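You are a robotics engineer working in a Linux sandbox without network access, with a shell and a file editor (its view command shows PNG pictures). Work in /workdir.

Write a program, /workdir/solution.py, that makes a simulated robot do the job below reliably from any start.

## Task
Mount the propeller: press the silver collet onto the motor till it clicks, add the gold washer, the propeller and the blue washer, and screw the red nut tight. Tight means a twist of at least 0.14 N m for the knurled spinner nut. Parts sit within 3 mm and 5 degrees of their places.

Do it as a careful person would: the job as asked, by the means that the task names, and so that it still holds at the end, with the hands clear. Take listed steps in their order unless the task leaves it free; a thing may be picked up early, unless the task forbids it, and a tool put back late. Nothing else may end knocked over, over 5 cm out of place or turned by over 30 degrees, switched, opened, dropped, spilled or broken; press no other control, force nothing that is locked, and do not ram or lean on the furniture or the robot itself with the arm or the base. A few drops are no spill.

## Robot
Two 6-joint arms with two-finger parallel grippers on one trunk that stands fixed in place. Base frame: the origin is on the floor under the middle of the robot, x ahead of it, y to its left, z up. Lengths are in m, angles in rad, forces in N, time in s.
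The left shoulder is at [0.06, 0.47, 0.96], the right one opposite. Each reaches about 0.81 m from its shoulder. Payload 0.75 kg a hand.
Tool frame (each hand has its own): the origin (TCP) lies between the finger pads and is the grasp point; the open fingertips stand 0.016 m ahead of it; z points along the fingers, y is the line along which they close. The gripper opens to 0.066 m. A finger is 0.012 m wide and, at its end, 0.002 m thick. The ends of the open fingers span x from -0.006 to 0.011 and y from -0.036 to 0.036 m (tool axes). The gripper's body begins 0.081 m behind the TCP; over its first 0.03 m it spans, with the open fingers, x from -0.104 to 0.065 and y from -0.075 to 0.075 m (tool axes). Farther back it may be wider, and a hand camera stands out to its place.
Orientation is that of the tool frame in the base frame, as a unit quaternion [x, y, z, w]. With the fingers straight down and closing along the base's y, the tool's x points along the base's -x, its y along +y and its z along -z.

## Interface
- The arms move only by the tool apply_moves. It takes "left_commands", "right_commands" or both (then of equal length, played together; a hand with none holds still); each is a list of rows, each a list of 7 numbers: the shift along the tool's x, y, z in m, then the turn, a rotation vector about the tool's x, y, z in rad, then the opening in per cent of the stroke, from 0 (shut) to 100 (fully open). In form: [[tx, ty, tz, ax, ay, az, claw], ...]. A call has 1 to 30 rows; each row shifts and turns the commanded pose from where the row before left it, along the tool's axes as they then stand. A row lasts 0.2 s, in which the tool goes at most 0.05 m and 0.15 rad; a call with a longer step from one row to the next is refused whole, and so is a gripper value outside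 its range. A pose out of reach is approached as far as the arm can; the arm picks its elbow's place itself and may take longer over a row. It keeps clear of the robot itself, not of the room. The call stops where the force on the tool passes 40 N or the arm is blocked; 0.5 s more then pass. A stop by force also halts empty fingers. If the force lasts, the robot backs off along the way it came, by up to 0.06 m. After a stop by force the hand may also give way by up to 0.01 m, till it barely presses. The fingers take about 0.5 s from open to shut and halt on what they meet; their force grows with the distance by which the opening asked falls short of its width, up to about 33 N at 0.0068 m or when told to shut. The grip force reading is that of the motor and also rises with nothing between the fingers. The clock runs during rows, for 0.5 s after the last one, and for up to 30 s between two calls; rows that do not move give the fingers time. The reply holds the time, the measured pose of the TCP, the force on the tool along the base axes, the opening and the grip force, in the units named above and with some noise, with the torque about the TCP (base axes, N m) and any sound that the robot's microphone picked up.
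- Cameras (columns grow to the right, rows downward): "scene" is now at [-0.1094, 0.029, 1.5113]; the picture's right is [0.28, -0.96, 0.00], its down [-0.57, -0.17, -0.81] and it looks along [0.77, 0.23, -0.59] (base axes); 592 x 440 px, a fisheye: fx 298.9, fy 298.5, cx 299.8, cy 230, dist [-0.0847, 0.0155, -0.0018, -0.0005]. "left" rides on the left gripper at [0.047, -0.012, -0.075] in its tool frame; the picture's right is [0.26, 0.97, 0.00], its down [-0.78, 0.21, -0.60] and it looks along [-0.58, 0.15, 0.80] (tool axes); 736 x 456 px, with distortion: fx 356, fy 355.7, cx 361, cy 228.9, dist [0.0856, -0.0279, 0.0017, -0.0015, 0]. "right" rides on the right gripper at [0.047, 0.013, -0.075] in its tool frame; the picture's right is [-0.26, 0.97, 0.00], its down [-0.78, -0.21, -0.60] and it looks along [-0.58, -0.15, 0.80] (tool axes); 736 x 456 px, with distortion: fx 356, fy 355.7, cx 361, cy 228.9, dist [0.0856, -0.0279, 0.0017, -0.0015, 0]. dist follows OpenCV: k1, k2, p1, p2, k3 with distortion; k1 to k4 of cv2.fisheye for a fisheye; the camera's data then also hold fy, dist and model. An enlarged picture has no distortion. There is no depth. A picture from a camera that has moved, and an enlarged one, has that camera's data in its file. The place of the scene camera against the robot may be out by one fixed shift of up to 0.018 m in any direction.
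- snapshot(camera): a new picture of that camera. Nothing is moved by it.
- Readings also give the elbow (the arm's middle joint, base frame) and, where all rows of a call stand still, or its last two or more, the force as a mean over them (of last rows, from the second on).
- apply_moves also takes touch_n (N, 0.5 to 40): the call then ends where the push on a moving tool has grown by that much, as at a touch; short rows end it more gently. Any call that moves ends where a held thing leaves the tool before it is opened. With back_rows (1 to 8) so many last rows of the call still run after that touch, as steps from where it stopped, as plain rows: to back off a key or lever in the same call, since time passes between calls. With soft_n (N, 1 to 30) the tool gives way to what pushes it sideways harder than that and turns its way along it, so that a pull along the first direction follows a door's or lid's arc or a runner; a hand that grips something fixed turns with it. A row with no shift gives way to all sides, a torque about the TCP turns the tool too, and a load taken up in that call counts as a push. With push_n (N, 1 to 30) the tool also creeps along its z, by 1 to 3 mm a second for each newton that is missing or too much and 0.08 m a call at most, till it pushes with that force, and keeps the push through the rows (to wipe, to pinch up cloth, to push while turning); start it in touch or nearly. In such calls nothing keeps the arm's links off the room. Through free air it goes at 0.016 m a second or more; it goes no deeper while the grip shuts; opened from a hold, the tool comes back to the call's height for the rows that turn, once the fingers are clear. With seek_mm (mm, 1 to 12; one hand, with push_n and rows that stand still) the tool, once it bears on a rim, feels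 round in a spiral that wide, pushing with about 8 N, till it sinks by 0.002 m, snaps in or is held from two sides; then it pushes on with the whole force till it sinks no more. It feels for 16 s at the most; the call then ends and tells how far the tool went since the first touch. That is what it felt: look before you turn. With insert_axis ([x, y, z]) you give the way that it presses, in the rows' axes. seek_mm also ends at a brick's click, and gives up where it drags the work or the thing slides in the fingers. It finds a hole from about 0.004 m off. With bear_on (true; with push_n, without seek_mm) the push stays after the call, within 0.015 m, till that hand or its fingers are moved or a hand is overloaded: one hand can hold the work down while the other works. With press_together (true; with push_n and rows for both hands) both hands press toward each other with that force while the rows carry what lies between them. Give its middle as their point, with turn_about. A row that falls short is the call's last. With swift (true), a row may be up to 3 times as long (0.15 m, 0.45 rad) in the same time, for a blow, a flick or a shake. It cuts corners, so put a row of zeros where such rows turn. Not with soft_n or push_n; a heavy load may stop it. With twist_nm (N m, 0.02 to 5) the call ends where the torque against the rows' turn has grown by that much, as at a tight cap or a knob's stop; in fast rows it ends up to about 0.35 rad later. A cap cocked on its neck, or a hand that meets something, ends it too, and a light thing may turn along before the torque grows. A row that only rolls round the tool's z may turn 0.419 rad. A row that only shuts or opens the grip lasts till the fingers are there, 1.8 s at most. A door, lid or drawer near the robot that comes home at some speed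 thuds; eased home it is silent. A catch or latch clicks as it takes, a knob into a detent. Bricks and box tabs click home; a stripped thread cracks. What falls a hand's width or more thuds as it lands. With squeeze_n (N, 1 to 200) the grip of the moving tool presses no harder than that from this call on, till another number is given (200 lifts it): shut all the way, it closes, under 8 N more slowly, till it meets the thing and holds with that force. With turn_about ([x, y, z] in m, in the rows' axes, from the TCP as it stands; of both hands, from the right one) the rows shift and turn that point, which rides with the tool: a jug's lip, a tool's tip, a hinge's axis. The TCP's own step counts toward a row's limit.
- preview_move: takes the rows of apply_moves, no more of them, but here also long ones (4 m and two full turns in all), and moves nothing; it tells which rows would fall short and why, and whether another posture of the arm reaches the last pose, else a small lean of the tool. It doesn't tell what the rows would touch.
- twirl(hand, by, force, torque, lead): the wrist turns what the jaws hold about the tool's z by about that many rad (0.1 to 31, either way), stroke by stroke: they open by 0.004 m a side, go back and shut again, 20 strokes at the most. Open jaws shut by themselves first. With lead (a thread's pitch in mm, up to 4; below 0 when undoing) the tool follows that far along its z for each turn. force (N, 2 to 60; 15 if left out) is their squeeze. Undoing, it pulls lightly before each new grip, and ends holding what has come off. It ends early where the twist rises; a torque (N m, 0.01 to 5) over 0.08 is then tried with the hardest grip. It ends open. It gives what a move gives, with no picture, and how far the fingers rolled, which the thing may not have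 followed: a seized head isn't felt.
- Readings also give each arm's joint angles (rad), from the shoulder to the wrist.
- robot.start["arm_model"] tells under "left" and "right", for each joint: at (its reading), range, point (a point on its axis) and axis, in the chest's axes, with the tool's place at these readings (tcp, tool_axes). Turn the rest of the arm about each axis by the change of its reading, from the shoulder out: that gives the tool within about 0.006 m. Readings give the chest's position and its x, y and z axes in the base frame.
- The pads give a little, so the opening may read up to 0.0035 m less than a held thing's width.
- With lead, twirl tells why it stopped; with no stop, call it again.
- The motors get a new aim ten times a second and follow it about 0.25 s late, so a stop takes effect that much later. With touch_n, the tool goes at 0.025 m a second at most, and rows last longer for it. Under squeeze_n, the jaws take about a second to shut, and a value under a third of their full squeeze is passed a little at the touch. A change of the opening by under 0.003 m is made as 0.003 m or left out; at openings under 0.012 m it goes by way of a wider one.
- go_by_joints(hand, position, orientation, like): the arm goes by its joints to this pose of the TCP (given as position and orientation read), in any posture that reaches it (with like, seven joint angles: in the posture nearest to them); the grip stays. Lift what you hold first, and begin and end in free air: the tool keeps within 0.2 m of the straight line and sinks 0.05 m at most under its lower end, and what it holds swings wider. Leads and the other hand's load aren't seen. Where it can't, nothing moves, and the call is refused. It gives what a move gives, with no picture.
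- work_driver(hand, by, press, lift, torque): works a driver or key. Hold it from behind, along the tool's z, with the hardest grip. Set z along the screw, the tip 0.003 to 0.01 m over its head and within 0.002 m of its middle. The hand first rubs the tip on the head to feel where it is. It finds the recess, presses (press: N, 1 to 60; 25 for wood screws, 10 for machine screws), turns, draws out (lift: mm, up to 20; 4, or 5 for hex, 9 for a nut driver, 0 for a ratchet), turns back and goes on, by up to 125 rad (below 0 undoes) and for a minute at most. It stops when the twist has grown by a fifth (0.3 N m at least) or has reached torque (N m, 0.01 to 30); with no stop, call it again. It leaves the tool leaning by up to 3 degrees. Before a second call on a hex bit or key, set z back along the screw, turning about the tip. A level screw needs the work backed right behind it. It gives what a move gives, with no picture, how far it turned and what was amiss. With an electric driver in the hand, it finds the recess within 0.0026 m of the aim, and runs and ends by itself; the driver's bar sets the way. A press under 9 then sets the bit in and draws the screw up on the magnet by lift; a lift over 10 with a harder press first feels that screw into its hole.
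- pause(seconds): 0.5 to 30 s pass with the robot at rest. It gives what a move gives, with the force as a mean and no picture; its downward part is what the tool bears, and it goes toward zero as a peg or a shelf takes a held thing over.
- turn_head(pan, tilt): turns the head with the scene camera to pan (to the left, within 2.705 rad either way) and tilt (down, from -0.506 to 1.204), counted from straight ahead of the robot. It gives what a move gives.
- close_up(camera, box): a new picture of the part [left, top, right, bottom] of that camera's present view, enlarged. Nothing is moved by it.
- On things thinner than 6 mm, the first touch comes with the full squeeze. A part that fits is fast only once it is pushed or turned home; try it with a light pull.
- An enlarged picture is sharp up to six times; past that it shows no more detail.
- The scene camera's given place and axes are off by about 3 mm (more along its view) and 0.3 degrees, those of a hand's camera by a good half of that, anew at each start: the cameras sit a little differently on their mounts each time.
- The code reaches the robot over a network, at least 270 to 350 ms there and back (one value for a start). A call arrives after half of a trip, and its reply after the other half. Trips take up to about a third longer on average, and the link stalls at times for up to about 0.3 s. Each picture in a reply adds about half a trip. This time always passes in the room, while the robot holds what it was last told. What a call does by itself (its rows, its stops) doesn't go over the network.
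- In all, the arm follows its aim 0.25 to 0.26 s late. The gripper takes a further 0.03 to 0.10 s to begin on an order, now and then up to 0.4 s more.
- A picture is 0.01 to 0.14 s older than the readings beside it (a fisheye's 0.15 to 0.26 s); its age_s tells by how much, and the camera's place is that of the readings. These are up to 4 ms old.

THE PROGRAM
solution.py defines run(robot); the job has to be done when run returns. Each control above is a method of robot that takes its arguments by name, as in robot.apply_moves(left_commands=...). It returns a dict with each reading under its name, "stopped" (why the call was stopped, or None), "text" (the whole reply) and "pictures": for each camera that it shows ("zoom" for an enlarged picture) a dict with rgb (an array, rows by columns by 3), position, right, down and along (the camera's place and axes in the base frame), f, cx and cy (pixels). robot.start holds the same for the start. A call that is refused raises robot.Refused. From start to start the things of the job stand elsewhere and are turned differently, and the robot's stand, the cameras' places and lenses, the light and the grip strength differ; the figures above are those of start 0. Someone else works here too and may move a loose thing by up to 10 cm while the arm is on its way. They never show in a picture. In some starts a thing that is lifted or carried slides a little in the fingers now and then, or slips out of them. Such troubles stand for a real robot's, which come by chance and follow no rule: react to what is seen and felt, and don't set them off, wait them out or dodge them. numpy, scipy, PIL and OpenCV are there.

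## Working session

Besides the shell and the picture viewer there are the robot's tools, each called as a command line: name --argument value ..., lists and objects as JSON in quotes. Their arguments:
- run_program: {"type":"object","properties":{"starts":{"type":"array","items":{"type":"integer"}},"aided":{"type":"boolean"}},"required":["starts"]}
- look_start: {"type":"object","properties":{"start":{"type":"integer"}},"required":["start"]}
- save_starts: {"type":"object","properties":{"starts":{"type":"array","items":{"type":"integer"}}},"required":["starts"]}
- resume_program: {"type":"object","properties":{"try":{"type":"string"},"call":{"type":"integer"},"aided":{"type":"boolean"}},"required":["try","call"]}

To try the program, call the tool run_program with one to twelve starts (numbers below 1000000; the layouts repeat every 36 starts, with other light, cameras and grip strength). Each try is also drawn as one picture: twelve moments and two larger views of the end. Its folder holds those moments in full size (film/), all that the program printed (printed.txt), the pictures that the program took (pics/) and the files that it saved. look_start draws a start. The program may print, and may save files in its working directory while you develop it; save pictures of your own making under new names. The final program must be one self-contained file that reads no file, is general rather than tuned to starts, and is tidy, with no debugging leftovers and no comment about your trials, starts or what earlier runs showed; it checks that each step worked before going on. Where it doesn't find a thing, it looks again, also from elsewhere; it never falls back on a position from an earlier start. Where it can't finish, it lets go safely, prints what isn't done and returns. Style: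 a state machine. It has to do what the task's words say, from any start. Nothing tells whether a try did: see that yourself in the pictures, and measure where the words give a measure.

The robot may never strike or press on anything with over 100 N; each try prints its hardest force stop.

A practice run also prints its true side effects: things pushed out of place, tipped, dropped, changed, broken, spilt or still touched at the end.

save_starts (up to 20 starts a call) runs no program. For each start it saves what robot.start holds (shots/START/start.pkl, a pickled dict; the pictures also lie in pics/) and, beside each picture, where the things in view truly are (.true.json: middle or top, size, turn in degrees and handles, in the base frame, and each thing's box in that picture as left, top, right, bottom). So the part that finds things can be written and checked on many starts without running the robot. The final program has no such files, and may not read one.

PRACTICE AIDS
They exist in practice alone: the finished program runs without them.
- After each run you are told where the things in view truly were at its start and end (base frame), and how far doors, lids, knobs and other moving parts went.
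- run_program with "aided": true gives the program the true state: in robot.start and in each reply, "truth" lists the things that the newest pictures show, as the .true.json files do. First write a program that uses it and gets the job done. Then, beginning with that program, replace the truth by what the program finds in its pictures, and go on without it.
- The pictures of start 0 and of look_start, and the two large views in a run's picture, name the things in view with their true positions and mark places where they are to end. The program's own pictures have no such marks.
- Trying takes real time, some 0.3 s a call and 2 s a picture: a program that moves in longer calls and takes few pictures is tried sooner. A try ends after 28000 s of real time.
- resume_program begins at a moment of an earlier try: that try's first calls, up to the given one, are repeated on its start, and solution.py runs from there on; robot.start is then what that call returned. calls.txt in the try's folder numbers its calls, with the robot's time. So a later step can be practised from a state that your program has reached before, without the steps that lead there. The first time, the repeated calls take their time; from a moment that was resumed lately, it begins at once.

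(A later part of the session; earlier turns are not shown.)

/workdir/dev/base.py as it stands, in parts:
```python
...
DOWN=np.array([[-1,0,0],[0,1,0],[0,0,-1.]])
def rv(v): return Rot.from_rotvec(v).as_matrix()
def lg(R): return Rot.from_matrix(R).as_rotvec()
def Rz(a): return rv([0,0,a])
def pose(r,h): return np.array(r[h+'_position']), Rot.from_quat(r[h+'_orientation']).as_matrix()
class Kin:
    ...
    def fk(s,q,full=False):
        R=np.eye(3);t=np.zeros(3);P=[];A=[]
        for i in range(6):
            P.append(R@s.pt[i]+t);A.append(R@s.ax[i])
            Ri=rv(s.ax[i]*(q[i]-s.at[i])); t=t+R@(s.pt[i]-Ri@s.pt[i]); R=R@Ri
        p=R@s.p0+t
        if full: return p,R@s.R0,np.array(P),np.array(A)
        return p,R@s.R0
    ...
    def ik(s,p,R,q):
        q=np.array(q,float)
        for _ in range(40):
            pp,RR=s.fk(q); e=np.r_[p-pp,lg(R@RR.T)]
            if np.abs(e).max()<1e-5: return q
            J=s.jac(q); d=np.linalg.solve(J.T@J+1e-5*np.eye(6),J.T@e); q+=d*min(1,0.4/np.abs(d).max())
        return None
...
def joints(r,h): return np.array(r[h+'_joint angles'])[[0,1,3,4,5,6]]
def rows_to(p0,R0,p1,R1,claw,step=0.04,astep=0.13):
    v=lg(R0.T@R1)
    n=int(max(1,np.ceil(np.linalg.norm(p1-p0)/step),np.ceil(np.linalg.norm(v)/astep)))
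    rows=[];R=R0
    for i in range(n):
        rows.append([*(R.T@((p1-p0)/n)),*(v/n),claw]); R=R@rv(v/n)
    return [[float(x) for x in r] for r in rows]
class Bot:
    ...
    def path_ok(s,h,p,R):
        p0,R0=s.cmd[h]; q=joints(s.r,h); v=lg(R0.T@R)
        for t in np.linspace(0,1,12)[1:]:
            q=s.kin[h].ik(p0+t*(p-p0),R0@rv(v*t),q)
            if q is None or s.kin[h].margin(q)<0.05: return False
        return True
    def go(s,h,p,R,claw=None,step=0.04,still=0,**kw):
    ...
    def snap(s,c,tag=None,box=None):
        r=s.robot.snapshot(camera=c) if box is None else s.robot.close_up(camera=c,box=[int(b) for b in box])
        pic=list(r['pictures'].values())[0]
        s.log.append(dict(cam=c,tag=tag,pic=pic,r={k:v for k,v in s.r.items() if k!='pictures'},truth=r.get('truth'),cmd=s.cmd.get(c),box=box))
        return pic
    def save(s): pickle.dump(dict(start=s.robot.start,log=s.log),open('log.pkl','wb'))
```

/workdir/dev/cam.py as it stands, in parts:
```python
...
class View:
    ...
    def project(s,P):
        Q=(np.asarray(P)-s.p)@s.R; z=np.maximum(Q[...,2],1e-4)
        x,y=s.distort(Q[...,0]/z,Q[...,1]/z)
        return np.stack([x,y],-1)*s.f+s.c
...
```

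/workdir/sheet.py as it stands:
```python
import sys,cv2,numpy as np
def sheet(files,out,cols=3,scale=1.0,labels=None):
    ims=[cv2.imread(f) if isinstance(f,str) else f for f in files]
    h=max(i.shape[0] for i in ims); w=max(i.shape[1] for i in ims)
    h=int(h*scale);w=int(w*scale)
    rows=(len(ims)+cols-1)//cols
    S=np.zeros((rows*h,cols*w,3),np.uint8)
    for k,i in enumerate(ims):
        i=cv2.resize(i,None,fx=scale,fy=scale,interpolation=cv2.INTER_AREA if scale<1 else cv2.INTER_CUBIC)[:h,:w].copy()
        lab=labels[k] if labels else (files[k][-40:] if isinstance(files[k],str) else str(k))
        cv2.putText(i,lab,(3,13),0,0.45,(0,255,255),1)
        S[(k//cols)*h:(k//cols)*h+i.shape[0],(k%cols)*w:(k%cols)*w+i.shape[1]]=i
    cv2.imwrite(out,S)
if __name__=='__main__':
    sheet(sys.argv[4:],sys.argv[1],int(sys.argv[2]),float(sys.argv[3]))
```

```bash
cd /workdir; cat > dev/t6.py <<'E'
import sys,time; sys.path.insert(0,'/workdir/dev'); sys.path.insert(0,'/workdir')
from base import *
np.set_printoptions(suppress=True,linewidth=200)
for run in sys.argv[1:]:
    D=pickle.load(open(f'/workdir/runs/{run}/reg.pkl','rb')); O=D['out']
    for o in O[:34]:
        pt,Rt=pose(o['r'],o['h'])
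        print(o['k'],(Rt.T@(o['p0']-pt)*1e3).round(1),np.degrees(lg(Rt.T@o['R0'])).round(1),o['age'],o['n'],((o['p']-o['p0'])*1e3).round(1),o['r'][o['h']+'_ft_force'])
E
python3 dev/t6.py 005_start0; python3 dev/t6.py 005_start1 | sed -n '14p;20p;23p;24p'; python3 sheet.py v/a.png 3 0.8 $(ls runs/005_start0/pics/*_left.png | sed -n '15p;21p;24p')
```

```text
7 [ 47.  -11.3 -75. ] [-31.1 -23.8  72.4] 0.023 470 [16.4  2.7  5.9] [-5.6, 2.9, -2.8]
8 [ 48.  -11.5 -75.4] [-31.1 -24.   72.4] 0.028 559 [17.8  2.1  5.7] [0.1, -0.1, -1.8]
9 [ 47.8 -12.3 -75.2] [-31.2 -24.   72.4] 0.022 478 [18.5  1.5  5.3] [-6.8, 3.9, -3.4]
10 [ 48.1 -11.9 -75.3] [-31.2 -24.   72.3] 0.042 583 [17.5  3.2  5.7] [4.8, -3.1, 2.5]
11 [ 47.8 -11.9 -75.2] [-31.2 -24.   72.3] 0.024 576 [17.4  3.4  5.8] [-4.5, 3.7, -2.2]
12 [ 47.3 -11.9 -76. ] [-31.2 -24.   72.3] 0.018 505 [15.6  2.7  3.3] [6.1, -1.9, 1.3]
13 [ 48.2 -12.5 -75.1] [-31.3 -24.   72.2] 0.018 502 [17.8  2.3  4.5] [5.8, -3.5, 1.8]
14 [ 48.1 -12.8 -75.5] [-31.1 -23.9  72.3] 0.013 472 [18.5  0.4  0.9] [-4.2, 3.6, -1.5]
15 [ 47.4 -12.  -75.4] [-31.2 -23.9  72.4] 0.033 650 [17.5  3.4  5. ] [-5.3, 6.2, -3.3]
16 [ 46.9 -11.6 -75.5] [-31.1 -24.   72.2] 0.015 554 [15.1  4.   2.1] [-6.7, 6.6, -3.5]
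17 [ 46.4 -12.3 -75.3] [-31.2 -24.   72.3] 0.017 508 [13.1  2.9 -0.1] [-5.6, 4.2, -4.5]
18 [ 47.5 -11.8 -75.4] [-31.1 -24.   72.4] 0.021 555 [18.8  3.8  7.2] [-5.4, 1.5, -1.9]
19 [ 47.9 -12.8 -75.2] [-31.1 -23.9  72.5] 0.033 422 [19.1  5.1  4.2] [3.6, -3.8, 0.5]
20 [ 47.7 -11.7 -75.3] [-31.1 -23.9  72.4] 0.03 430 [14.6  4.1 -0.8] [-8.6, 4.2, -5.1]
21 [ 47.6 -11.5 -75.6] [-31.1 -24.1  72.2] 0.015 411 [18.2  4.2  3.9] [8.9, -3.9, 1.0]
22 [ 47.5 -11.4 -75.6] [-31.2 -24.   72.4] 0.027 533 [15.9  4.1  5.4] [6.2, -2.5, 1.8]
23 [ 47.7 -11.5 -75. ] [-31.1 -24.   72.3] 0.034 543 [16.6  3.8  5.9] [4.8, -2.3, 1.6]
24 [ 47.2 -11.6 -75.7] [-31.2 -24.   72.4] 0.026 455 [16.8  3.4  3. ] [-6.3, 4.3, -2.6]
25 [ 47.5 -11.7 -75.3] [-31.1 -23.9  72.4] 0.017 711 [17.3  3.6  4.5] [-6.2, 7.6, -3.7]
26 [ 46.  -12.3 -68.1] [-32.6 -23.8  72.5] 0.019 430 [  7.3   6.5 -11.1] [-4.3, 4.5, -2.3]
27 [ 46.   -9.3 -74. ] [-31.3 -23.5  72.1] 0.037 544 [14.7  0.9  1.7] [0.6, -0.2, 0.9]
28 [ 47.  -11.6 -75.1] [-31.1 -24.   72.4] 0.033 537 [15.9  3.5  4. ] [-5.5, 4.5, -2.4]
29 [ 47.4 -11.5 -78.6] [-31.3 -24.7  72.2] 0.033 647 [19.   2.1 21.5] [7.9, -7.2, 3.6]
30 [ 47.1 -11.8 -75.8] [-31.1 -23.8  72.4] 0.018 619 [17.   3.7  4.8] [-5.6, 5.4, -4.1]
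31 [ 47.5 -11.4 -75.1] [-31.2 -24.   72.4] 0.042 632 [17.2  3.6  5.2] [-5.2, 5.3, -3.9]
32 [ 47.6 -11.1 -75.3] [-31.1 -24.   72.3] 0.034 613 [17.   3.6  4.6] [8.0, -8.2, 3.0]
33 [ 48.1 -11.  -73.4] [-31.1 -23.6  72.5] 0.036 620 [17.2  3.6  4.8] [7.5, -7.8, 3.8]
34 [ 47.3 -11.6 -75.5] [-31.2 -23.9  72.4] 0.018 616 [17.1  3.7  4.9] [-6.4, 5.5, -2.7]
35 [ 47.3 -11.7 -75.3] [-31.1 -24.   72.4] 0.015 634 [16.9  3.9  5. ] [2.2, -2.3, 1.3]
36 [ 47.8 -11.6 -74.9] [-31.1 -24.   72.3] 0.029 639 [17.4  3.7  4.9] [3.7, -2.4, 2.1]
37 [ 47.6  12.5 -76.4] [-25.6 -33.4 100.8] 0.049 648 [ 9.5 -8.2  6.7] [-0.5, -0.9, -0.6]
38 [ 47.4  13.  -76.2] [-25.7 -33.4 100.7] 0.032 512 [  9.4 -11.2   3.7] [-6.3, -3.6, -3.3]
39 [ 47.4  12.6 -76.4] [-25.7 -33.3 100.8] 0.046 548 [ 8.3 -9.1  3.6] [7.7, 4.7, 2.0]
40 [ 47.7  12.3 -76.3] [-25.8 -33.3 100.6] 0.034 555 [ 7.8 -9.6  7. ] [-5.7, -4.3, -4.0]
20 [ 48.3 -13.3 -75.3] [-31.2 -24.1  72.4] 0.035 434 [19.3  1.3  5. ] [-7.8, 4.2, -3.8]
26 [ 47.7 -11.5 -72.9] [-31.2 -24.   72.4] 0.042 580 [20.8 -1.5  2.1] [1.1, -0.7, 0.6]
29 [ 48.9 -13.  -73.4] [-31.2 -23.6  72.6] 0.03 652 [18.9  0.6  4.6] [7.5, -7.7, 3.1]
30 [ 48.2 -13.2 -75.3] [-31.2 -24.   72.5] 0.038 676 [18.8  0.7  4.8] [-5.2, 5.7, -3.4]
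```

View /workdir/v/a.png

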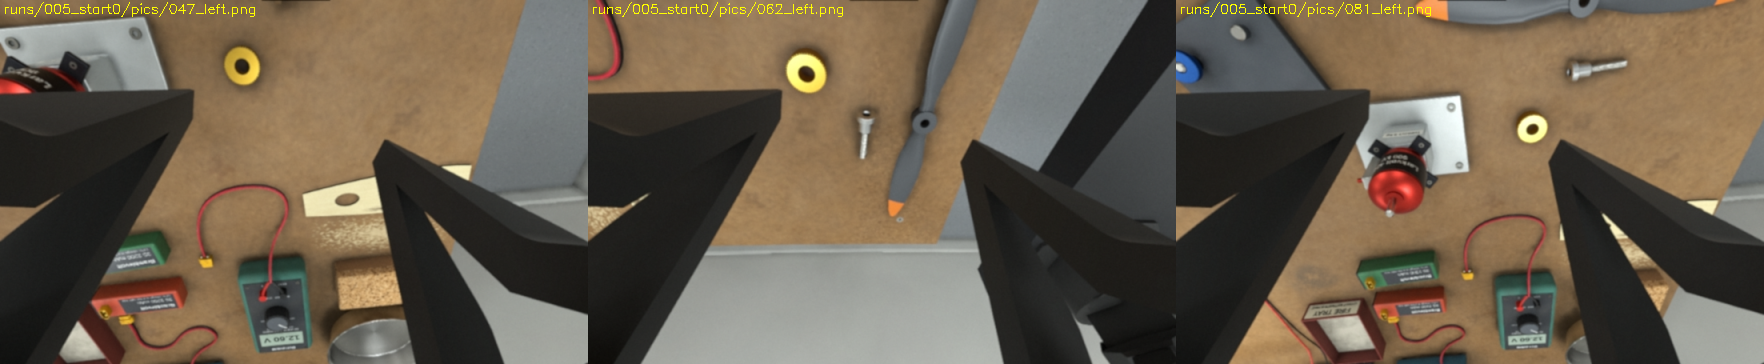

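```bash
cd /workdir; cat > solution.py <<'E'
import sys,os; sys.path.insert(0,'/workdir/dev')
from base import *
from cam import View
np.set_printoptions(suppress=True,linewidth=200)
def zoom_at(b,c,P,size,tag):
    pic=b.snap(c,tag); uv=View(pic).project(P); h,w=pic['rgb'].shape[:2]
    sx=size/2; sy=size/2*h/w
    x=np.clip(uv[0],sx,w-sx); y=np.clip(uv[1],sy,h-sy)
    return b.snap(c,tag,box=[x-sx,y-sy,x+sx,y+sy])
def hyst(robot):
    b=Bot(robot); h='left'; K=b.kin[h]
    b.go('right',[0.30,-0.45,1.12],DOWN)
    R=rv(-0.4*np.array([0.6,0.8,0]))@Rz(-0.6)@DOWN
    b.go(h,[0.42,0.2,1.03],R)
    for i in range(4):
        r=robot.pause(seconds=0.5); print(r['clock'],r[h+'_position'],joints(r,h),r[h+'_ft_force'],r.get(h+'_mean force'))
    q0=K.ik(*b.cmd[h],joints(b.r,h)); print('q0',q0)
    seq=list(np.arange(0,1.6,0.25))+list(np.arange(1.25,-1.6,-0.25))+list(np.arange(-1.4,0.01,0.1))+[1.5,-1.5,3,0,-3,0]
    for a in seq:
        q=q0+np.radians(a); p,Rr=K.fk(q); p0,R0=b.cmd[h]
        r=robot.apply_moves(left_commands=rows_to(p0,R0,p,Rr,100)); b.cmd[h]=(p,Rr); b.r=r
        print(round(a,2),np.degrees(joints(r,h)-q0).round(2),r['clock'],r[h+'_ft_force'],r[h+'_wrist_torque'])
    for d in([0.003,0,0],[0,0,0.003],[0,0,0.003],[0,0,0],[0.03,0.03,0.03],[0,0,0]):
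        p=np.array([0.42,0.2,1.03])+d
        r=robot.go_by_joints(hand=h,position=list(p),orientation=list(Rot.from_matrix(R).as_quat()))
        print('gbj',d,((pose(r,h)[0]-p)*1e3).round(1),r['clock'],r['text'].split('\n')[0],r['stopped'])
    print(r['text'])
    b.cmd[h]=(p,R); b.r=r
    b.go(h,[0.5,0.31,0.93],DOWN,claw=20)
    r=robot.apply_moves(left_commands=[[0,0,0.005,0,0,0,20]]*16,touch_n=4); print(r['text'])
    for i in range(2):
        r=robot.pause(seconds=0.5); print(r['clock'],r[h+'_position'],joints(r,h),r[h+'_ft_force'],r.get(h+'_mean force'))
    for i in range(4):
        r=robot.apply_moves(left_commands=[[0,0,0.003,0,0,0,20]]); print('down3',r['clock'],r[h+'_position'],joints(r,h),r[h+'_ft_force'],r[h+'_wrist_torque'])
    for i in range(12):
        r=robot.apply_moves(left_commands=[[0,0,-0.003,0,0,0,20]]); print('up3',r['clock'],r[h+'_position'],joints(r,h),r[h+'_ft_force'],r[h+'_wrist_torque'])
    r=robot.apply_moves(left_commands=[[0,0,0,0,0,0,20]]*10,push_n=5); print(r['text'])
    r=robot.apply_moves(left_commands=[[0,0,-0.01,0,0,0,20]]*3); print('up30',r['clock'],r[h+'_position'])
def geom(robot):
    b=Bot(robot)
    b.go('left',[0.30,0.45,1.12],DOWN); b.go('right',[0.30,-0.45,1.12],DOWN)
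    b.r=robot.turn_head(pan=0.1,tilt=0.85); robot.pause(seconds=0.5)
    for x in (170,260,350): b.snap('scene',box=[x,160,x+98,160+98])
    def look(h,target,az,el,dist,size,tag):
        d=-np.array([np.cos(az)*np.cos(el),np.sin(az)*np.cos(el),np.sin(el)])
        a=np.array([-0.45,0.13*(1 if h=='left' else -1),0.88]); a/=np.linalg.norm(a)
        best=None
        for s in(1,-1):
            y=s*np.cross(d,[0,0,1]); y/=np.linalg.norm(y)
            R=Rot.align_vectors([d,y],[a,[0,1,0]],weights=[100,1])[0].as_matrix()
            p=np.array(target)-d*dist-R@[0.047,0,-0.075]
            low=min((p+R@v)[2] for v in([0,0,0.016],[-0.104,0,-0.081],[0.065,0,-0.081]))
            if b.path_ok(h,p,R) and low>0.9 and (best is None or low>best[2]): best=(p,R,low)
        if best is None: print('no',tag,az); return
        b.go(h,best[0],best[1],still=2); zoom_at(b,h,np.array(target),size,tag)
    look('left',[0.455,0.23,0.866],-0.2,1.4,0.15,200,'collet')
    look('left',[0.455,0.23,0.866],2.2,0.9,0.17,200,'collet')
    look('left',[0.502,0.175,0.867],2.5,1.0,0.17,200,'gold')
    look('left',[0.403,0.21,0.866],2.5,1.0,0.17,200,'prop')
    look('left',[0.5,0.05,0.95],2.5,0.6,0.2,300,'motor')
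    look('left',[0.5,0.05,0.95],2.0,0.2,0.2,300,'motor')
    zoom_at(b,'scene',b.cmd['left'][0]-0.07*b.cmd['left'][1][:,2],130,'hand')
    b.go('left',[0.30,0.40,1.12],DOWN)
    look('right',[0.458,-0.183,0.875],-2.5,1.3,0.17,200,'nut')
    look('right',[0.416,-0.102,0.881],-2.5,0.9,0.17,300,'blue')
    look('right',[0.432,-0.067,0.881],-2.0,0.5,0.2,300,'blue')
    look('right',[0.5,0.05,0.95],-2.3,0.6,0.2,300,'motor')
    look('right',[0.5,0.05,0.95],-2.0,0.2,0.2,300,'motor')
    zoom_at(b,'scene',b.cmd['right'][0]-0.07*b.cmd['right'][1][:,2],130,'hand')
    b.snap('scene')
    b.save()
def run(robot):
    s=int(os.getcwd().split('start')[-1])
    (geom if s==0 else hyst)(robot)
E
```

```text
(no output)
```

run_program --starts '[0,36,72,108]' --aided true

```text
start 0: the program ran to its end; ended at 48 s after 43 calls; force stops 0; side effects: none; picture: runs/006_start0/film.png
truly, at the start (base frame, m): drive washer middle [0.502, 0.175, 0.867], turned 157.0 degrees; propeller middle [0.403, 0.21, 0.866], turned -94.0 degrees; prop washer middle [0.416, -0.102, 0.881], turned -70.0 degrees; collet middle [0.455, 0.23, 0.866], turned 167.0 degrees; knurled spinner nut middle [0.458, -0.183, 0.875], turned -91.0 degrees; peg block middle [0.432, -0.067, 0.872], turned -70.0 degrees
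truly, at the end (base frame, m): drive washer middle [0.502, 0.175, 0.867], turned 157.0 degrees; propeller middle [0.403, 0.21, 0.866], turned -94.0 degrees; prop washer middle [0.416, -0.102, 0.881], turned -70.0 degrees; collet middle [0.455, 0.23, 0.866], turned 167.0 degrees; knurled spinner nut middle [0.458, -0.183, 0.875], turned -91.0 degrees; peg block middle [0.432, -0.067, 0.872], turned -70.0 degrees; flight battery middle [0.69, 0.0, 0.876], turned -86.0 degrees; multimeter lead middle [0.665, 0.147, 0.868]; multimeter plug middle [0.723, 0.09, 0.864], turned 21.0 degrees; flight battery middle [0.765, 0.0, 0.876], turned -90.0 degrees; flight battery middle [0.666, -0.338, 0.876], turned -90.0 degrees; charge lead plug middle [0.814, -0.04, 0.864], turned -37.0 degrees; long black supply lead middle [0.704, -0.33, 0.863]; battery plug middle [0.666, -0.374, 0.894], turned -90.0 degrees; fire tray middle [0.828, -0.115, 0.874], turned -90.0 degrees; long red supply lead middle [0.706, -0.335, 0.863]
truly, parts that move: multimeter dial turns from -50 (shut) to 50 (open) degrees: -50 at the start, -50 to -50 on the way, -50 at the end
left cmd [0.3  0.45 1.12] err [ 2.8  0.5 -2.9] [-0.3  0.5  0. ] 2.1 [2.7, 0.0, 2.8] 0.0659 
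right cmd [ 0.3  -0.45  1.12] err [ 0.   0.4 -2.6] [0.6 0.1 0. ] 4.9 [3.4, -0.2, 1.2] 0.0659 
no collet -0.2
left cmd [0.4191 0.2599 0.9355] err [-2.4  1.2 -0.2] [0.  0.4 0.2] 12.3 [-3.0, 2.5, -0.5] 0.0659 
left cmd [0.4646 0.1887 0.9406] err [-1.2  0.8 -1. ] [-0.2  0.2 -0. ] 15.1 [-4.7, 3.4, 0.0] 0.0659 
left cmd [0.3656 0.2237 0.9396] err [ 1.7 -1.4 -7.2] [0.4 0.8 0. ] 18.1 [4.4, -3.9, -0.6] 0.0659 
left cmd [0.4222 0.0939 1.0199] err [-1.7  5.3 -3. ] [0.5 0.6 0.1] 21.3 [-3.0, 3.9, -1.4] 0.0659 
left cmd [0.4444 0.1442 0.9799] err [ 0.2 -0.3  4.7] [-0.2 -0.4  0.1] 24.5 [1.2, -0.5, 1.6] 0.0659 
left cmd [0.3  0.4  1.12] err [ 0.3 -0.8 -6.4] [-0.6  0.6 -0.3] 29.7 [0.4, 0.8, -2.8] 0.0659 
right cmd [ 0.4394 -0.1827  0.9566] err [-6.4 -3.8  1.1] [ 0.5  0.4 -0.1] 32.8 [-6.5, -4.3, -1.7] 0.0659 
right cmd [ 0.3729 -0.12    0.9505] err [-3.2 -2.5 -7.6] [-0.1  1.1  0.2] 35.9 [4.8, 4.8, -0.9] 0.0659 
right cmd [ 0.3821 -0.1487  0.9417] err [-1.4  0.  -5.5] [-0.   0.9  0.2] 39.1 [4.8, 3.6, -1.3] 0.0659 
right cmd [ 0.4325 -0.0085  1.0199] err [ 1.4 -2.8 -3.2] [0.2 0.4 0.1] 42.4 [-4.9, -5.9, -2.1] 0.0659 
right cmd [ 0.4444 -0.0442  0.9799] err [ -0.8   0.5 -11.7] [-0.5  1.3  0.4] 45.5 [5.1, 3.2, -0.2] 0.0659

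start 36: the program ran to its end; ended at 89 s after 74 calls; force stops 0; side effects: none; picture: runs/006_start36/film.png
truly, at the start (base frame, m): drive washer middle [0.502, 0.175, 0.867], turned 157.0 degrees; propeller middle [0.403, 0.21, 0.866], turned -94.0 degrees; prop washer middle [0.416, -0.101, 0.881], turned -70.0 degrees; collet middle [0.454, 0.23, 0.866], turned 167.0 degrees; knurled spinner nut middle [0.458, -0.183, 0.875], turned -91.0 degrees; peg block middle [0.432, -0.067, 0.872], turned -70.0 degrees; multimeter lead middle [0.665, 0.148, 0.868]; spare wing rib middle [0.65, 0.305, 0.862], turned -87.0 degrees
truly, at the end (base frame, m): drive washer middle [0.502, 0.175, 0.867], turned 157.0 degrees; propeller middle [0.403, 0.21, 0.866], turned -94.0 degrees; prop washer middle [0.416, -0.101, 0.881], turned -70.0 degrees; collet middle [0.454, 0.23, 0.866], turned 167.0 degrees; knurled spinner nut middle [0.458, -0.183, 0.875], turned -91.0 degrees; spare wing rib middle [0.65, 0.305, 0.862], turned -87.0 degrees; multimeter lead middle [0.665, 0.148, 0.868]; sanding block middle [0.778, 0.305, 0.875], turned -88.0 degrees; multimeter plug middle [0.723, 0.09, 0.864], turned 21.0 degrees; multimeter dial middle [0.796, 0.17, 0.902], turned to -50.0 degrees (shut -50.0, open 50.0); multimeter middle [0.81, 0.17, 0.882], turned -90.0 degrees; flight battery middle [0.69, 0.0, 0.876], turned -86.0 degrees; peg block middle [0.432, -0.067, 0.872], turned -70.0 degrees; parts dish middle [0.892, 0.305, 0.881], turned -90.0 degrees; flight battery middle [0.765, 0.0, 0.876], turned -90.0 degrees; battery plug middle [0.666, -0.374, 0.894], turned -90.0 degrees
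truly, parts that move: multimeter dial turns from -50 (shut) to 50 (open) degrees: -50 at the start, -50 to -50 on the way, -50 at the end
]
down3 71.3 [0.4977, 0.3106, 0.8756] [0.349 0.489 1.497 0.    1.164 0.344] [-1.9, 0.2, 13.9] [0.03, 0.26, -0.02]
down3 72.3 [0.4978, 0.3105, 0.8754] [0.349 0.489 1.499 0.    1.162 0.344] [-5.1, 2.0, 17.3] [0.02, 0.28, -0.06]
up3 73.3 [0.4977, 0.3106, 0.8756] [0.349 0.489 1.501 0.    1.161 0.344] [-1.5, 0.4, 14.9] [0.04, 0.26, 0.02]
up3 74.4 [0.4975, 0.3106, 0.8757] [0.349 0.487 1.501 0.    1.161 0.342] [-5.0, 1.6, 10.9] [-0.06, -0.03, -0.03]
up3 75.4 [0.4974, 0.3107, 0.8759] [0.349 0.487 1.501 0.    1.162 0.342] [-2.9, 1.0, 4.7] [-0.08, -0.15, 0.02]
up3 76.4 [0.4962, 0.3113, 0.8762] [0.349 0.487 1.501 0.    1.171 0.346] [-4.5, 1.6, -0.3] [-0.03, -0.13, 0.0]
up3 77.4 [0.4952, 0.3117, 0.8768] [0.349 0.487 1.499 0.    1.18  0.346] [-4.6, 2.1, -0.3] [-0.05, -0.17, 0.03]
up3 78.4 [0.4946, 0.3116, 0.8778] [0.349 0.487 1.496 0.    1.187 0.346] [-2.5, 1.3, -0.9] [-0.02, -0.13, -0.02]
up3 79.5 [0.494, 0.312, 0.8786] [0.349 0.487 1.492 0.    1.196 0.346] [-2.7, 0.6, -1.5] [-0.05, -0.15, -0.01]
up3 80.5 [0.4935, 0.3122, 0.8798] [0.349 0.487 1.489 0.    1.203 0.346] [-1.5, 0.4, -3.0] [-0.06, -0.13, 0.0]
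up3 81.5 [0.4943, 0.3121, 0.8821] [0.349 0.485 1.482 0.    1.211 0.346] [-1.7, 0.3, -2.9] [-0.05, -0.17, 0.04]
up3 82.5 [0.4943, 0.3115, 0.8836] [0.349 0.485 1.478 0.    1.218 0.346] [-1.0, 0.1, -3.3] [-0.02, -0.14, -0.06]
up3 83.6 [0.495, 0.3117, 0.8862] [0.349 0.485 1.468 0.    1.229 0.346] [-0.5, 0.5, -2.6] [-0.04, -0.13, -0.03]
up3 84.6 [0.495, 0.3118, 0.8882] [0.349 0.483 1.463 0.    1.237 0.346] [-0.2, 0.4, -3.0] [-0.06, -0.15, 0.01]
clock: 87.5
left_position: [0.4996, 0.31, 0.876]
left_orientation: [0.001, 1.0, 0.002, -0.003]
left_ft_force: [-0.7, 0.7, 8.8]
left_mean force: [1.48, -0.42, 1.36]
left_wrist_torque: [0.02, 0.21, 0.03]
left_gripper_width: 0.0131
left_finger_force: 0.1
left_joint angles: [0.349, 0.494, 0.0, 1.491, 0.0, 1.166, 0.346]
left_elbow: [0.243, 0.4033, 1.196]
right_position: [0.3019, -0.4521, 1.1168]
right_orientation: [-0.001, 1.0, 0.008, 0.0]
right_ft_force: [1.2, 0.3, 0.7]
right_mean force: [0.14, 0.07, 0.08]
right_wrist_torque: [0.01, 0.0, -0.01]
right_gripper_width: 0.0659
right_finger_force: 0.0
right_joint angles: [0.061, -0.368, 0.0, 1.754, 0.016, 1.756, 0.061]
right_elbow: [0.008, -0.473, 1.261]
left joints allow a turn about the tool's z of: [3.316, -2.618]
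chest position: [-0.0002, 0.0001, 0.9601]
chest axes: [[1.0, 0.0, 0.0002], [0.0, 1.0, 0.0], [-0.0002, 0.0, 1.0]]
head pan, tilt: [0.318, 0.909]
up30 88.9 [0.4946, 0.312, 0.8847]

start 72: the program ran to its end; ended at 89 s after 74 calls; force stops 0; side effects: none; picture: runs/006_start72/film.png
truly, at the start (base frame, m): drive washer middle [0.502, 0.175, 0.867], turned 157.0 degrees; propeller middle [0.403, 0.21, 0.866], turned -94.0 degrees; prop washer middle [0.416, -0.101, 0.881], turned -70.0 degrees; collet middle [0.454, 0.23, 0.866], turned 167.0 degrees; knurled spinner nut middle [0.458, -0.183, 0.875], turned -91.0 degrees; peg block middle [0.432, -0.067, 0.872], turned -70.0 degrees; multimeter lead middle [0.665, 0.148, 0.868]; spare wing rib middle [0.65, 0.305, 0.862], turned -87.0 degrees
truly, at the end (base frame, m): drive washer middle [0.502, 0.175, 0.867], turned 157.0 degrees; propeller middle [0.403, 0.21, 0.866], turned -94.0 degrees; prop washer middle [0.416, -0.101, 0.881], turned -70.0 degrees; collet middle [0.454, 0.23, 0.866], turned 167.0 degrees; knurled spinner nut middle [0.458, -0.183, 0.875], turned -91.0 degrees; spare wing rib middle [0.65, 0.305, 0.862], turned -87.0 degrees; multimeter lead middle [0.665, 0.148, 0.868]; sanding block middle [0.778, 0.305, 0.875], turned -88.0 degrees; multimeter plug middle [0.723, 0.09, 0.864], turned 21.0 degrees; multimeter dial middle [0.796, 0.17, 0.902], turned to -50.0 degrees (shut -50.0, open 50.0); multimeter middle [0.81, 0.17, 0.882], turned -90.0 degrees; flight battery middle [0.69, 0.0, 0.876], turned -86.0 degrees; peg block middle [0.432, -0.067, 0.872], turned -70.0 degrees; parts dish middle [0.892, 0.305, 0.881], turned -90.0 degrees; flight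 battery middle [0.765, 0.0, 0.876], turned -90.0 degrees; battery plug middle [0.666, -0.374, 0.894], turned -90.0 degrees
truly, parts that move: multimeter dial turns from -50 (shut) to 50 (open) degrees: -50 at the start, -50 to -50 on the way, -50 at the end
down3 71.2 [0.4983, 0.3114, 0.8755] [0.347 0.492 1.494 0.    1.168 0.346] [-2.1, 0.5, 12.4] [-0.01, 0.28, -0.02]
down3 72.2 [0.4983, 0.3114, 0.8754] [0.347 0.49  1.497 0.    1.164 0.346] [-4.2, 0.7, 17.2] [0.04, 0.27, -0.01]
up3 73.3 [0.4982, 0.3114, 0.8755] [0.347 0.49  1.497 0.    1.164 0.346] [-4.8, 2.3, 13.1] [-0.07, 0.04, -0.04]
up3 74.3 [0.4981, 0.3115, 0.8757] [0.347 0.489 1.497 0.    1.164 0.346] [-3.5, 1.6, 8.5] [-0.08, -0.04, -0.04]
up3 75.4 [0.4979, 0.3117, 0.8759] [0.347 0.489 1.497 0.    1.166 0.346] [-2.2, 1.7, 2.4] [-0.09, -0.17, 0.01]
up3 76.4 [0.4963, 0.3122, 0.8762] [0.347 0.489 1.497 0.    1.176 0.346] [-3.9, 1.1, -0.3] [-0.01, -0.16, 0.0]
up3 77.5 [0.4957, 0.3125, 0.8767] [0.347 0.489 1.496 0.    1.182 0.346] [-3.7, 1.9, -1.2] [-0.04, -0.11, 0.0]
up3 78.5 [0.4954, 0.3126, 0.8785] [0.347 0.489 1.491 0.    1.19  0.346] [-3.1, 1.2, -1.6] [-0.04, -0.14, -0.01]
up3 79.6 [0.4955, 0.3126, 0.8797] [0.347 0.489 1.485 0.    1.199 0.346] [-2.7, 1.4, -1.0] [-0.06, -0.14, -0.01]
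up3 80.6 [0.4952, 0.3127, 0.8808] [0.347 0.487 1.482 0.    1.206 0.346] [-2.1, 0.7, -2.7] [-0.02, -0.13, 0.0]
up3 81.6 [0.4948, 0.3128, 0.8824] [0.347 0.487 1.478 0.    1.215 0.346] [-1.2, 0.9, -2.9] [-0.07, -0.18, 0.0]
up3 82.7 [0.4946, 0.3129, 0.8838] [0.347 0.487 1.473 0.    1.223 0.346] [-0.5, 0.0, -2.5] [-0.02, -0.15, -0.02]
up3 83.7 [0.4945, 0.3127, 0.8856] [0.347 0.485 1.47  0.    1.232 0.346] [0.3, 0.0, -3.0] [-0.03, -0.14, -0.03]
up3 84.8 [0.4951, 0.3126, 0.8882] [0.347 0.485 1.463 0.    1.239 0.346] [0.4, -0.1, -3.6] [-0.03, -0.16, 0.03]
clock: 87.6
left_position: [0.4991, 0.3111, 0.876]
left_orientation: [0.001, 1.0, 0.002, -0.004]
left_ft_force: [0.4, -0.3, 4.9]
left_mean force: [2.63, -0.87, 0.71]
left_wrist_torque: [0.04, 0.18, 0.0]
left_gripper_width: 0.0131
left_finger_force: 0.0
left_joint angles: [0.347, 0.49, 0.0, 1.494, 0.0, 1.164, 0.346]
left_elbow: [0.2419, 0.404, 1.196]
right_position: [0.2999, -0.4511, 1.1176]
right_orientation: [-0.001, 1.0, 0.007, -0.003]
right_ft_force: [0.3, 0.0, 0.0]
right_mean force: [0.14, 0.35, -0.01]
right_wrist_torque: [0.05, 0.04, 0.0]
right_gripper_width: 0.0659
right_finger_force: 0.0
right_joint angles: [0.065, -0.37, 0.0, 1.752, 0.016, 1.765, 0.066]
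right_elbow: [0.0071, -0.4728, 1.261]
left joints allow a turn about the tool's z of: [3.316, -2.618]
chest position: [0.0, 0.0001, 0.96]
chest axes: [[1.0, 0.0, 0.0001], [0.0, 1.0, 0.0], [-0.0001, 0.0, 1.0]]
head pan, tilt: [0.323, 1.122]
up30 89.0 [0.4946, 0.3128, 0.8876]

start 108: the program ran to its end; ended at 90 s after 74 calls; force stops 0; side effects: none; picture: runs/006_start108/film.png
truly, at the start (base frame, m): drive washer middle [0.502, 0.175, 0.867], turned 157.0 degrees; propeller middle [0.403, 0.21, 0.866], turned -94.0 degrees; prop washer middle [0.416, -0.102, 0.881], turned -70.0 degrees; collet middle [0.455, 0.23, 0.866], turned 167.0 degrees; knurled spinner nut middle [0.458, -0.183, 0.875], turned -91.0 degrees; peg block middle [0.432, -0.067, 0.872], turned -70.0 degrees
truly, at the end (base frame, m): drive washer middle [0.502, 0.175, 0.867], turned 157.0 degrees; propeller middle [0.403, 0.21, 0.866], turned -94.0 degrees; collet middle [0.455, 0.23, 0.866], turned 167.0 degrees; knurled spinner nut middle [0.458, -0.183, 0.875], turned -91.0 degrees; spare wing rib middle [0.65, 0.305, 0.862], turned -87.0 degrees; multimeter lead middle [0.665, 0.147, 0.868]; sanding block middle [0.778, 0.305, 0.875], turned -88.0 degrees; multimeter plug middle [0.723, 0.09, 0.864], turned 21.0 degrees; multimeter dial middle [0.796, 0.17, 0.902], turned to -50.0 degrees (shut -50.0, open 50.0); multimeter middle [0.81, 0.17, 0.882], turned -90.0 degrees; flight battery middle [0.69, 0.0, 0.876], turned -86.0 degrees; peg block middle [0.432, -0.067, 0.872], turned -70.0 degrees; parts dish middle [0.892, 0.305, 0.881], turned -90.0 degrees; flight battery middle [0.765, 0.0, 0.876], turned -90.0 degrees; battery plug middle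 [0.666, -0.374, 0.894], turned -90.0 degrees
truly, parts that move: multimeter dial turns from -50 (shut) to 50 (open) degrees: -50 at the start, -50 to -50 on the way, -50 at the end
3 71.9 [0.4985, 0.3105, 0.8755] [0.347 0.492 1.492 0.002 1.168 0.342] [-1.3, 0.1, 12.7] [0.08, 0.26, -0.06]
down3 72.9 [0.4985, 0.3105, 0.8754] [0.347 0.489 1.499 0.002 1.159 0.342] [-2.6, 1.6, 16.7] [0.0, 0.26, -0.05]
up3 74.0 [0.4984, 0.3105, 0.8755] [0.347 0.489 1.501 0.002 1.157 0.342] [-3.4, 1.5, 14.0] [-0.04, 0.05, -0.06]
up3 75.0 [0.4982, 0.3107, 0.8757] [0.347 0.487 1.501 0.002 1.159 0.342] [-3.9, 1.1, 7.2] [-0.06, -0.1, -0.04]
up3 76.1 [0.4974, 0.3112, 0.876] [0.347 0.487 1.499 0.002 1.166 0.346] [-4.1, 2.5, 0.7] [-0.06, -0.1, 0.03]
up3 77.2 [0.4958, 0.3118, 0.8764] [0.347 0.487 1.499 0.    1.176 0.347] [-4.3, 1.7, -0.7] [-0.12, -0.07, -0.04]
up3 78.3 [0.4954, 0.3122, 0.8772] [0.347 0.487 1.496 0.    1.182 0.347] [-3.1, 1.5, -0.8] [-0.07, -0.11, 0.02]
up3 79.3 [0.4953, 0.3121, 0.8777] [0.349 0.487 1.494 0.    1.187 0.347] [-2.9, 0.7, -1.2] [-0.11, -0.13, 0.0]
up3 80.4 [0.4941, 0.3124, 0.8783] [0.349 0.487 1.492 0.    1.194 0.347] [-2.6, 0.4, -1.3] [-0.06, -0.15, 0.02]
up3 81.4 [0.4946, 0.3123, 0.8807] [0.349 0.487 1.485 0.    1.204 0.347] [-2.2, 0.4, -1.9] [-0.09, -0.12, 0.03]
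up3 82.5 [0.4947, 0.3121, 0.8828] [0.349 0.485 1.478 0.    1.213 0.347] [-2.2, 0.5, -2.6] [-0.09, -0.16, -0.01]
up3 83.5 [0.4955, 0.312, 0.8852] [0.349 0.485 1.471 0.    1.223 0.347] [-1.1, 0.4, -2.3] [-0.06, -0.1, 0.01]
up3 84.6 [0.4945, 0.3126, 0.8859] [0.349 0.485 1.47  0.    1.23  0.347] [-0.2, -0.4, -4.1] [-0.09, -0.12, 0.02]
up3 85.6 [0.4943, 0.3124, 0.888] [0.349 0.482 1.466 0.    1.239 0.347] [0.6, 1.0, -2.5] [-0.1, -0.09, 0.05]
clock: 88.5
left_position: [0.4999, 0.3102, 0.8759]
left_orientation: [0.001, 1.0, 0.002, -0.004]
left_ft_force: [0.6, -0.2, 6.5]
left_mean force: [1.95, -0.6, 0.66]
left_wrist_torque: [-0.01, 0.2, -0.01]
left_gripper_width: 0.0126
left_finger_force: 0.1
left_joint angles: [0.349, 0.494, 0.0, 1.491, 0.0, 1.166, 0.347]
left_elbow: [0.2429, 0.404, 1.196]
right_position: [0.2994, -0.4525, 1.1178]
right_orientation: [-0.001, 1.0, 0.008, -0.003]
right_ft_force: [0.3, -0.7, 0.5]
right_mean force: [0.11, -0.09, 0.02]
right_wrist_torque: [0.02, -0.03, 0.01]
right_gripper_width: 0.0659
right_finger_force: 0.1
right_joint angles: [0.059, -0.372, 0.0, 1.754, 0.016, 1.765, 0.061]
right_elbow: [0.0061, -0.4731, 1.261]
left joints allow a turn about the tool's z of: [3.316, -2.618]
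chest position: [-0.0003, -0.0, 0.9599]
chest axes: [[1.0, 0.0, 0.0001], [0.0, 1.0, 0.0], [-0.0001, 0.0, 1.0]]
head pan, tilt: [0.033, 0.916]
up30 89.9 [0.4939, 0.3124, 0.8872]
```

```bash
cd /workdir; ls -l --time-style=full-iso runs/006*/{solution.py,printed.txt}; grep -v -e '^right_' -e ^chest -e ^head -e elbow runs/006_start36/printed.txt | cut -c1-220
```

```text
-rw-r--r-- 1 agent agent 1313 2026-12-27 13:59:22.739737410 +0000 runs/006_start0/printed.txt
-rw-r--r-- 1 agent agent 4365 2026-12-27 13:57:20.515709577 +0000 runs/006_start0/solution.py
-rw-r--r-- 1 agent agent 9177 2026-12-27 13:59:48.691737124 +0000 runs/006_start108/printed.txt
-rw-r--r-- 1 agent agent 4365 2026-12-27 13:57:20.172516169 +0000 runs/006_start108/solution.py
-rw-r--r-- 1 agent agent 9160 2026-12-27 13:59:47.455737138 +0000 runs/006_start36/printed.txt
-rw-r--r-- 1 agent agent 4365 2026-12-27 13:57:19.773591930 +0000 runs/006_start36/solution.py
-rw-r--r-- 1 agent agent 9140 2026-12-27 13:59:54.903737056 +0000 runs/006_start72/printed.txt
-rw-r--r-- 1 agent agent 4365 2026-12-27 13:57:20.385482489 +0000 runs/006_start72/solution.py
right cmd [ 0.3  -0.45  1.12] err [ 3.5 -1.7 -3.5] [0.7 0.3 0.1] 2.8 [3.1, -0.2, 3.1] 0.0659 
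left cmd [0.42 0.2  1.03] err [-1.7 -3.1 -3.8] [ 0.5  0.8 -0. ] 4.9 [4.6, -3.5, 0.6] 0.0659 
6.2 [0.4181, 0.1964, 1.0261] [0.653 0.066 1.653 0.002 1.038 0.049] [3.7, -3.7, 1.6] [4.49, -3.53, 1.5]
7.5 [0.4181, 0.1965, 1.0261] [0.651 0.066 1.653 0.002 1.038 0.049] [3.4, -3.3, 0.8] [4.0, -3.2, 0.92]
8.8 [0.418, 0.1966, 1.0261] [0.651 0.065 1.653 0.002 1.038 0.049] [3.0, -3.5, 1.4] [3.5, -3.33, 0.92]
10.1 [0.4179, 0.1967, 1.0262] [0.651 0.065 1.655 0.002 1.038 0.049] [3.0, -3.2, 0.4] [3.39, -2.7, 0.79]
q0 [0.64349136 0.05283539 1.66035112 0.00009264 1.02933964 0.04274489]
0.0 [ 0.43  0.7  -0.31  0.11  0.5   0.36] 11.1 [3.0, -3.0, -0.1] [0.07, 0.07, 0.02]
0.25 [ 0.43  0.7  -0.02  0.11  0.44  0.36] 12.2 [2.9, -2.4, 0.9] [0.07, -0.01, -0.02]
0.5 [0.43 0.7  0.5  0.57 0.44 0.47] 13.2 [2.4, -2.4, 0.6] [0.03, -0.01, -0.03]
0.75 [0.6  0.7  0.55 0.91 0.5  0.64] 14.3 [1.7, -1.1, 1.5] [-0.03, -0.13, -0.02]
1.0 [0.83 0.75 0.55 0.97 0.9  0.87] 15.4 [0.7, 0.6, 1.0] [-0.04, -0.08, -0.02]
1.25 [1.12 0.87 0.95 1.08 1.01 1.16] 16.4 [1.1, 0.5, 2.6] [-0.02, -0.11, 0.01]
1.5 [1.35 1.1  1.18 1.77 1.3  1.33] 17.5 [0.3, -1.4, 1.5] [-0.04, -0.12, 0.0]
1.25 [1.35 1.16 1.18 1.31 1.53 1.33] 18.6 [0.0, 0.6, 0.3] [0.02, 0.05, -0.04]
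1.0 [0.95 1.16 1.18 1.48 1.3  0.87] 19.6 [-1.3, -0.4, -1.0] [0.1, 0.07, -0.04]
0.75 [0.83 1.16 0.95 1.08 1.24 0.64] 20.7 [-0.8, 1.4, -0.9] [0.0, 0.08, 0.02]
0.5 [0.72 1.16 0.95 0.68 0.84 0.47] 21.7 [0.5, -0.3, -2.1] [0.04, 0.16, -0.02]
0.25 [ 0.26  1.1   0.95  0.8   0.44 -0.16] 22.8 [0.7, -1.0, -2.5] [0.05, 0.14, -0.02]
0.0 [-0.14  1.1   0.55  0.68  0.21 -0.44] 23.9 [1.3, -1.1, -1.9] [0.08, 0.14, -0.02]
-0.25 [-0.14  0.7   0.15  0.11 -0.19 -0.27] 24.9 [2.9, -1.9, -0.3] [0.05, 0.16, -0.01]
-0.5 [-0.49  0.58 -0.31 -0.18 -0.25 -0.56] 25.9 [-0.5, 0.2, -2.4] [-0.08, -0.06, 0.01]
-0.75 [-0.94  0.47 -0.42 -0.18 -0.48 -1.36] 27.0 [0.3, -0.2, -2.2] [0.09, 0.1, 0.01]
-1.0 [-1.29  0.18 -0.82 -0.29 -0.59 -1.65] 28.1 [1.4, -1.0, -2.0] [0.03, 0.11, -0.01]
-1.25 [-1.46 -0.11 -0.94 -0.58 -0.99 -1.76] 29.1 [1.1, -1.4, -1.3] [0.07, 0.09, 0.0]
-1.5 [-1.86 -0.33 -1.45 -0.69 -1.05 -2.16] 30.2 [1.1, -0.8, -2.9] [-0.02, -0.01, -0.03]
-1.4 [-1.86 -0.51 -1.45 -0.98 -1.28 -2.16] 31.3 [3.8, -2.4, 0.7] [0.07, 0.13, 0.0]
-1.3 [-1.75 -0.51 -1.45 -0.98 -1.28 -1.88] 32.3 [2.8, -1.2, -0.4] [-0.12, -0.03, -0.01]
-1.2 [-1.69 -0.51 -1.45 -0.69 -1.17 -1.65] 33.4 [2.0, -1.4, -0.1] [-0.07, -0.14, -0.02]
-1.1 [-1.46 -0.51 -1.45 -0.69 -0.99 -1.36] 34.4 [1.7, -0.9, -0.1] [-0.06, -0.08, 0.0]
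-1.0 [-1.29 -0.51 -1.34 -0.81 -0.99 -1.13] 35.4 [4.1, -2.1, 1.1] [-0.01, 0.07, 0.02]
-0.9 [-1.06 -0.51 -1.22 -0.81 -0.99 -0.84] 36.5 [3.7, -2.0, 1.7] [0.01, 0.05, 0.02]
-0.8 [-0.94 -0.51 -0.82 -0.69 -0.99 -0.84] 37.6 [1.9, -1.8, 0.6] [0.02, -0.05, -0.01]
-0.7 [-0.94 -0.51 -0.71 -0.52 -0.99 -0.96] 38.6 [3.6, -2.4, 2.0] [0.02, 0.03, -0.01]
-0.6 [-0.77 -0.51 -0.65 -0.52 -0.48 -0.73] 39.6 [-1.2, 0.6, 0.0] [-0.07, -0.11, -0.03]
-0.5 [-0.66 -0.51 -0.65 -0.52 -0.48 -0.56] 40.6 [1.2, -0.8, 2.0] [0.06, 0.09, -0.01]
-0.4 [-0.66 -0.51 -0.65 -0.12 -0.36 -0.67] 41.7 [-1.6, 1.4, -0.8] [-0.11, -0.1, -0.02]
-0.3 [-0.66 -0.51 -0.65 -0.01 -0.25 -0.56] 42.7 [0.6, 0.6, 0.6] [-0.06, -0.15, -0.02]
-0.2 [-0.54 -0.51 -0.54 -0.01 -0.25 -0.44] 43.7 [1.3, -0.4, 1.8] [0.02, 0.04, 0.02]
-0.1 [-0.37 -0.45 -0.42 -0.01 -0.08 -0.16] 44.7 [-0.3, 0.6, 1.2] [-0.11, -0.08, -0.03]
0.0 [-0.26 -0.33 -0.42  0.68  0.21 -0.73] 46.0 [-1.4, 1.2, -0.6] [-0.12, -0.08, 0.02]
1.5 [1.23 1.16 0.78 1.6  1.53 1.28] 47.1 [0.5, -0.5, 1.6] [-0.03, -0.14, -0.03]
-1.5 [-1.98 -0.45 -1.51 -0.58 -0.59 -2.33] 48.3 [1.0, -0.4, -1.6] [0.03, 0.1, 0.02]
3 [2.84 2.47 2.27 2.92 3.13 2.65] 49.7 [0.9, -0.1, 1.4] [-0.04, -0.13, 0.01]
0 [-0.26  0.87  0.27  0.57  0.73 -0.33] 51.0 [0.4, 0.1, -2.4] [0.08, 0.15, 0.02]
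-3 [-2.95 -2.34 -2.43 -2.7  -2.2  -2.85] 52.2 [1.3, -0.6, -2.3] [0.03, 0.16, 0.01]
0 [-0.37 -1.02 -0.02  0.17 -0.25 -0.67] 53.5 [1.3, -0.1, 1.2] [-0.03, -0.1, 0.0]
gbj [0.003, 0, 0] [-1.6  2.1 -6.2] 54.6 clock: 54.6 None
gbj [0, 0, 0.003] [-0.2  1.2 -9.6] 55.6 clock: 55.6 None
gbj [0, 0, 0.003] [-0.3  1.2 -9.6] 56.7 clock: 56.7 None
gbj [0, 0, 0] [-0.3  1.2 -6.6] 57.7 clock: 57.7 None
gbj [0.03, 0.03, 0.03] [-2.   1.7 -8.5] 58.9 clock: 58.9 None
gbj [0, 0, 0] [  0.3  -0.2 -12.6] 60.1 clock: 60.1 None
clock: 60.1
left_position: [0.4203, 0.1998, 1.0174]
left_orientation: [0.292, 0.939, -0.062, 0.171]
left_ft_force: [3.3, -3.6, 1.4]
left_wrist_torque: [0.02, 0.08, 0.01]
left_gripper_width: 0.0659
left_finger_force: 0.2
left_joint angles: [0.642, 0.08, 0.0, 1.66, 0.003, 1.037, 0.037]
left cmd [0.5  0.31 0.93] err [-4.4  1.3 -7.3] [ 0.3  0.7 -0.3] 62.1 [-4.9, 2.2, -1.7] 0.0134 
clock: 65.5
left_position: [0.498, 0.3104, 0.8762]
left_orientation: [0.003, 1.0, 0.002, -0.004]
left_ft_force: [-1.8, 0.8, -0.5]
left_wrist_torque: [-0.07, -0.15, 0.04]
left_gripper_width: 0.0134
left_finger_force: 0.2
left_joint angles: [0.349, 0.489, 0.0, 1.499, -0.002, 1.164, 0.344]
left joints allow a turn about the tool's z of: [3.316, -2.618]
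stopped in row 13 (left hand): the force on the tool changed by as much as was asked; the commanded pose now lies on the row's line, as far along as the tool got
66.9 [0.4963, 0.3111, 0.8762] [0.349 0.489 1.497 0.    1.173 0.347] [-1.2, 1.0, -0.3] [-1.94, 0.67, -0.45]
68.2 [0.4964, 0.3111, 0.8762] [0.349 0.489 1.497 0.    1.173 0.347] [-1.4, -0.1, -0.7] [-1.45, 0.36, -0.75]
down3 69.2 [0.4969, 0.3108, 0.8763] [0.349 0.489 1.497 0.    1.169 0.347] [0.2, 0.7, 1.1] [0.03, 0.15, -0.02]
down3 70.3 [0.4974, 0.3106, 0.8759] [0.349 0.489 1.497 0.    1.166 0.347] [-0.9, -0.2, 5.8] [0.05, 0.15, 0.0]
down3 71.3 [0.4977, 0.3106, 0.8756] [0.349 0.489 1.497 0.    1.164 0.344] [-1.9, 0.2, 13.9] [0.03, 0.26, -0.02]
down3 72.3 [0.4978, 0.3105, 0.8754] [0.349 0.489 1.499 0.    1.162 0.344] [-5.1, 2.0, 17.3] [0.02, 0.28, -0.06]
up3 73.3 [0.4977, 0.3106, 0.8756] [0.349 0.489 1.501 0.    1.161 0.344] [-1.5, 0.4, 14.9] [0.04, 0.26, 0.02]
up3 74.4 [0.4975, 0.3106, 0.8757] [0.349 0.487 1.501 0.    1.161 0.342] [-5.0, 1.6, 10.9] [-0.06, -0.03, -0.03]
up3 75.4 [0.4974, 0.3107, 0.8759] [0.349 0.487 1.501 0.    1.162 0.342] [-2.9, 1.0, 4.7] [-0.08, -0.15, 0.02]
up3 76.4 [0.4962, 0.3113, 0.8762] [0.349 0.487 1.501 0.    1.171 0.346] [-4.5, 1.6, -0.3] [-0.03, -0.13, 0.0]
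up3 77.4 [0.4952, 0.3117, 0.8768] [0.349 0.487 1.499 0.    1.18  0.346] [-4.6, 2.1, -0.3] [-0.05, -0.17, 0.03]
up3 78.4 [0.4946, 0.3116, 0.8778] [0.349 0.487 1.496 0.    1.187 0.346] [-2.5, 1.3, -0.9] [-0.02, -0.13, -0.02]
up3 79.5 [0.494, 0.312, 0.8786] [0.349 0.487 1.492 0.    1.196 0.346] [-2.7, 0.6, -1.5] [-0.05, -0.15, -0.01]
up3 80.5 [0.4935, 0.3122, 0.8798] [0.349 0.487 1.489 0.    1.203 0.346] [-1.5, 0.4, -3.0] [-0.06, -0.13, 0.0]
up3 81.5 [0.4943, 0.3121, 0.8821] [0.349 0.485 1.482 0.    1.211 0.346] [-1.7, 0.3, -2.9] [-0.05, -0.17, 0.04]
up3 82.5 [0.4943, 0.3115, 0.8836] [0.349 0.485 1.478 0.    1.218 0.346] [-1.0, 0.1, -3.3] [-0.02, -0.14, -0.06]
up3 83.6 [0.495, 0.3117, 0.8862] [0.349 0.485 1.468 0.    1.229 0.346] [-0.5, 0.5, -2.6] [-0.04, -0.13, -0.03]
up3 84.6 [0.495, 0.3118, 0.8882] [0.349 0.483 1.463 0.    1.237 0.346] [-0.2, 0.4, -3.0] [-0.06, -0.15, 0.01]
clock: 87.5
left_position: [0.4996, 0.31, 0.876]
left_orientation: [0.001, 1.0, 0.002, -0.003]
left_ft_force: [-0.7, 0.7, 8.8]
left_mean force: [1.48, -0.42, 1.36]
left_wrist_torque: [0.02, 0.21, 0.03]
left_gripper_width: 0.0131
left_finger_force: 0.1
left_joint angles: [0.349, 0.494, 0.0, 1.491, 0.0, 1.166, 0.346]
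left joints allow a turn about the tool's z of: [3.316, -2.618]
up30 88.9 [0.4946, 0.312, 0.8847]
```

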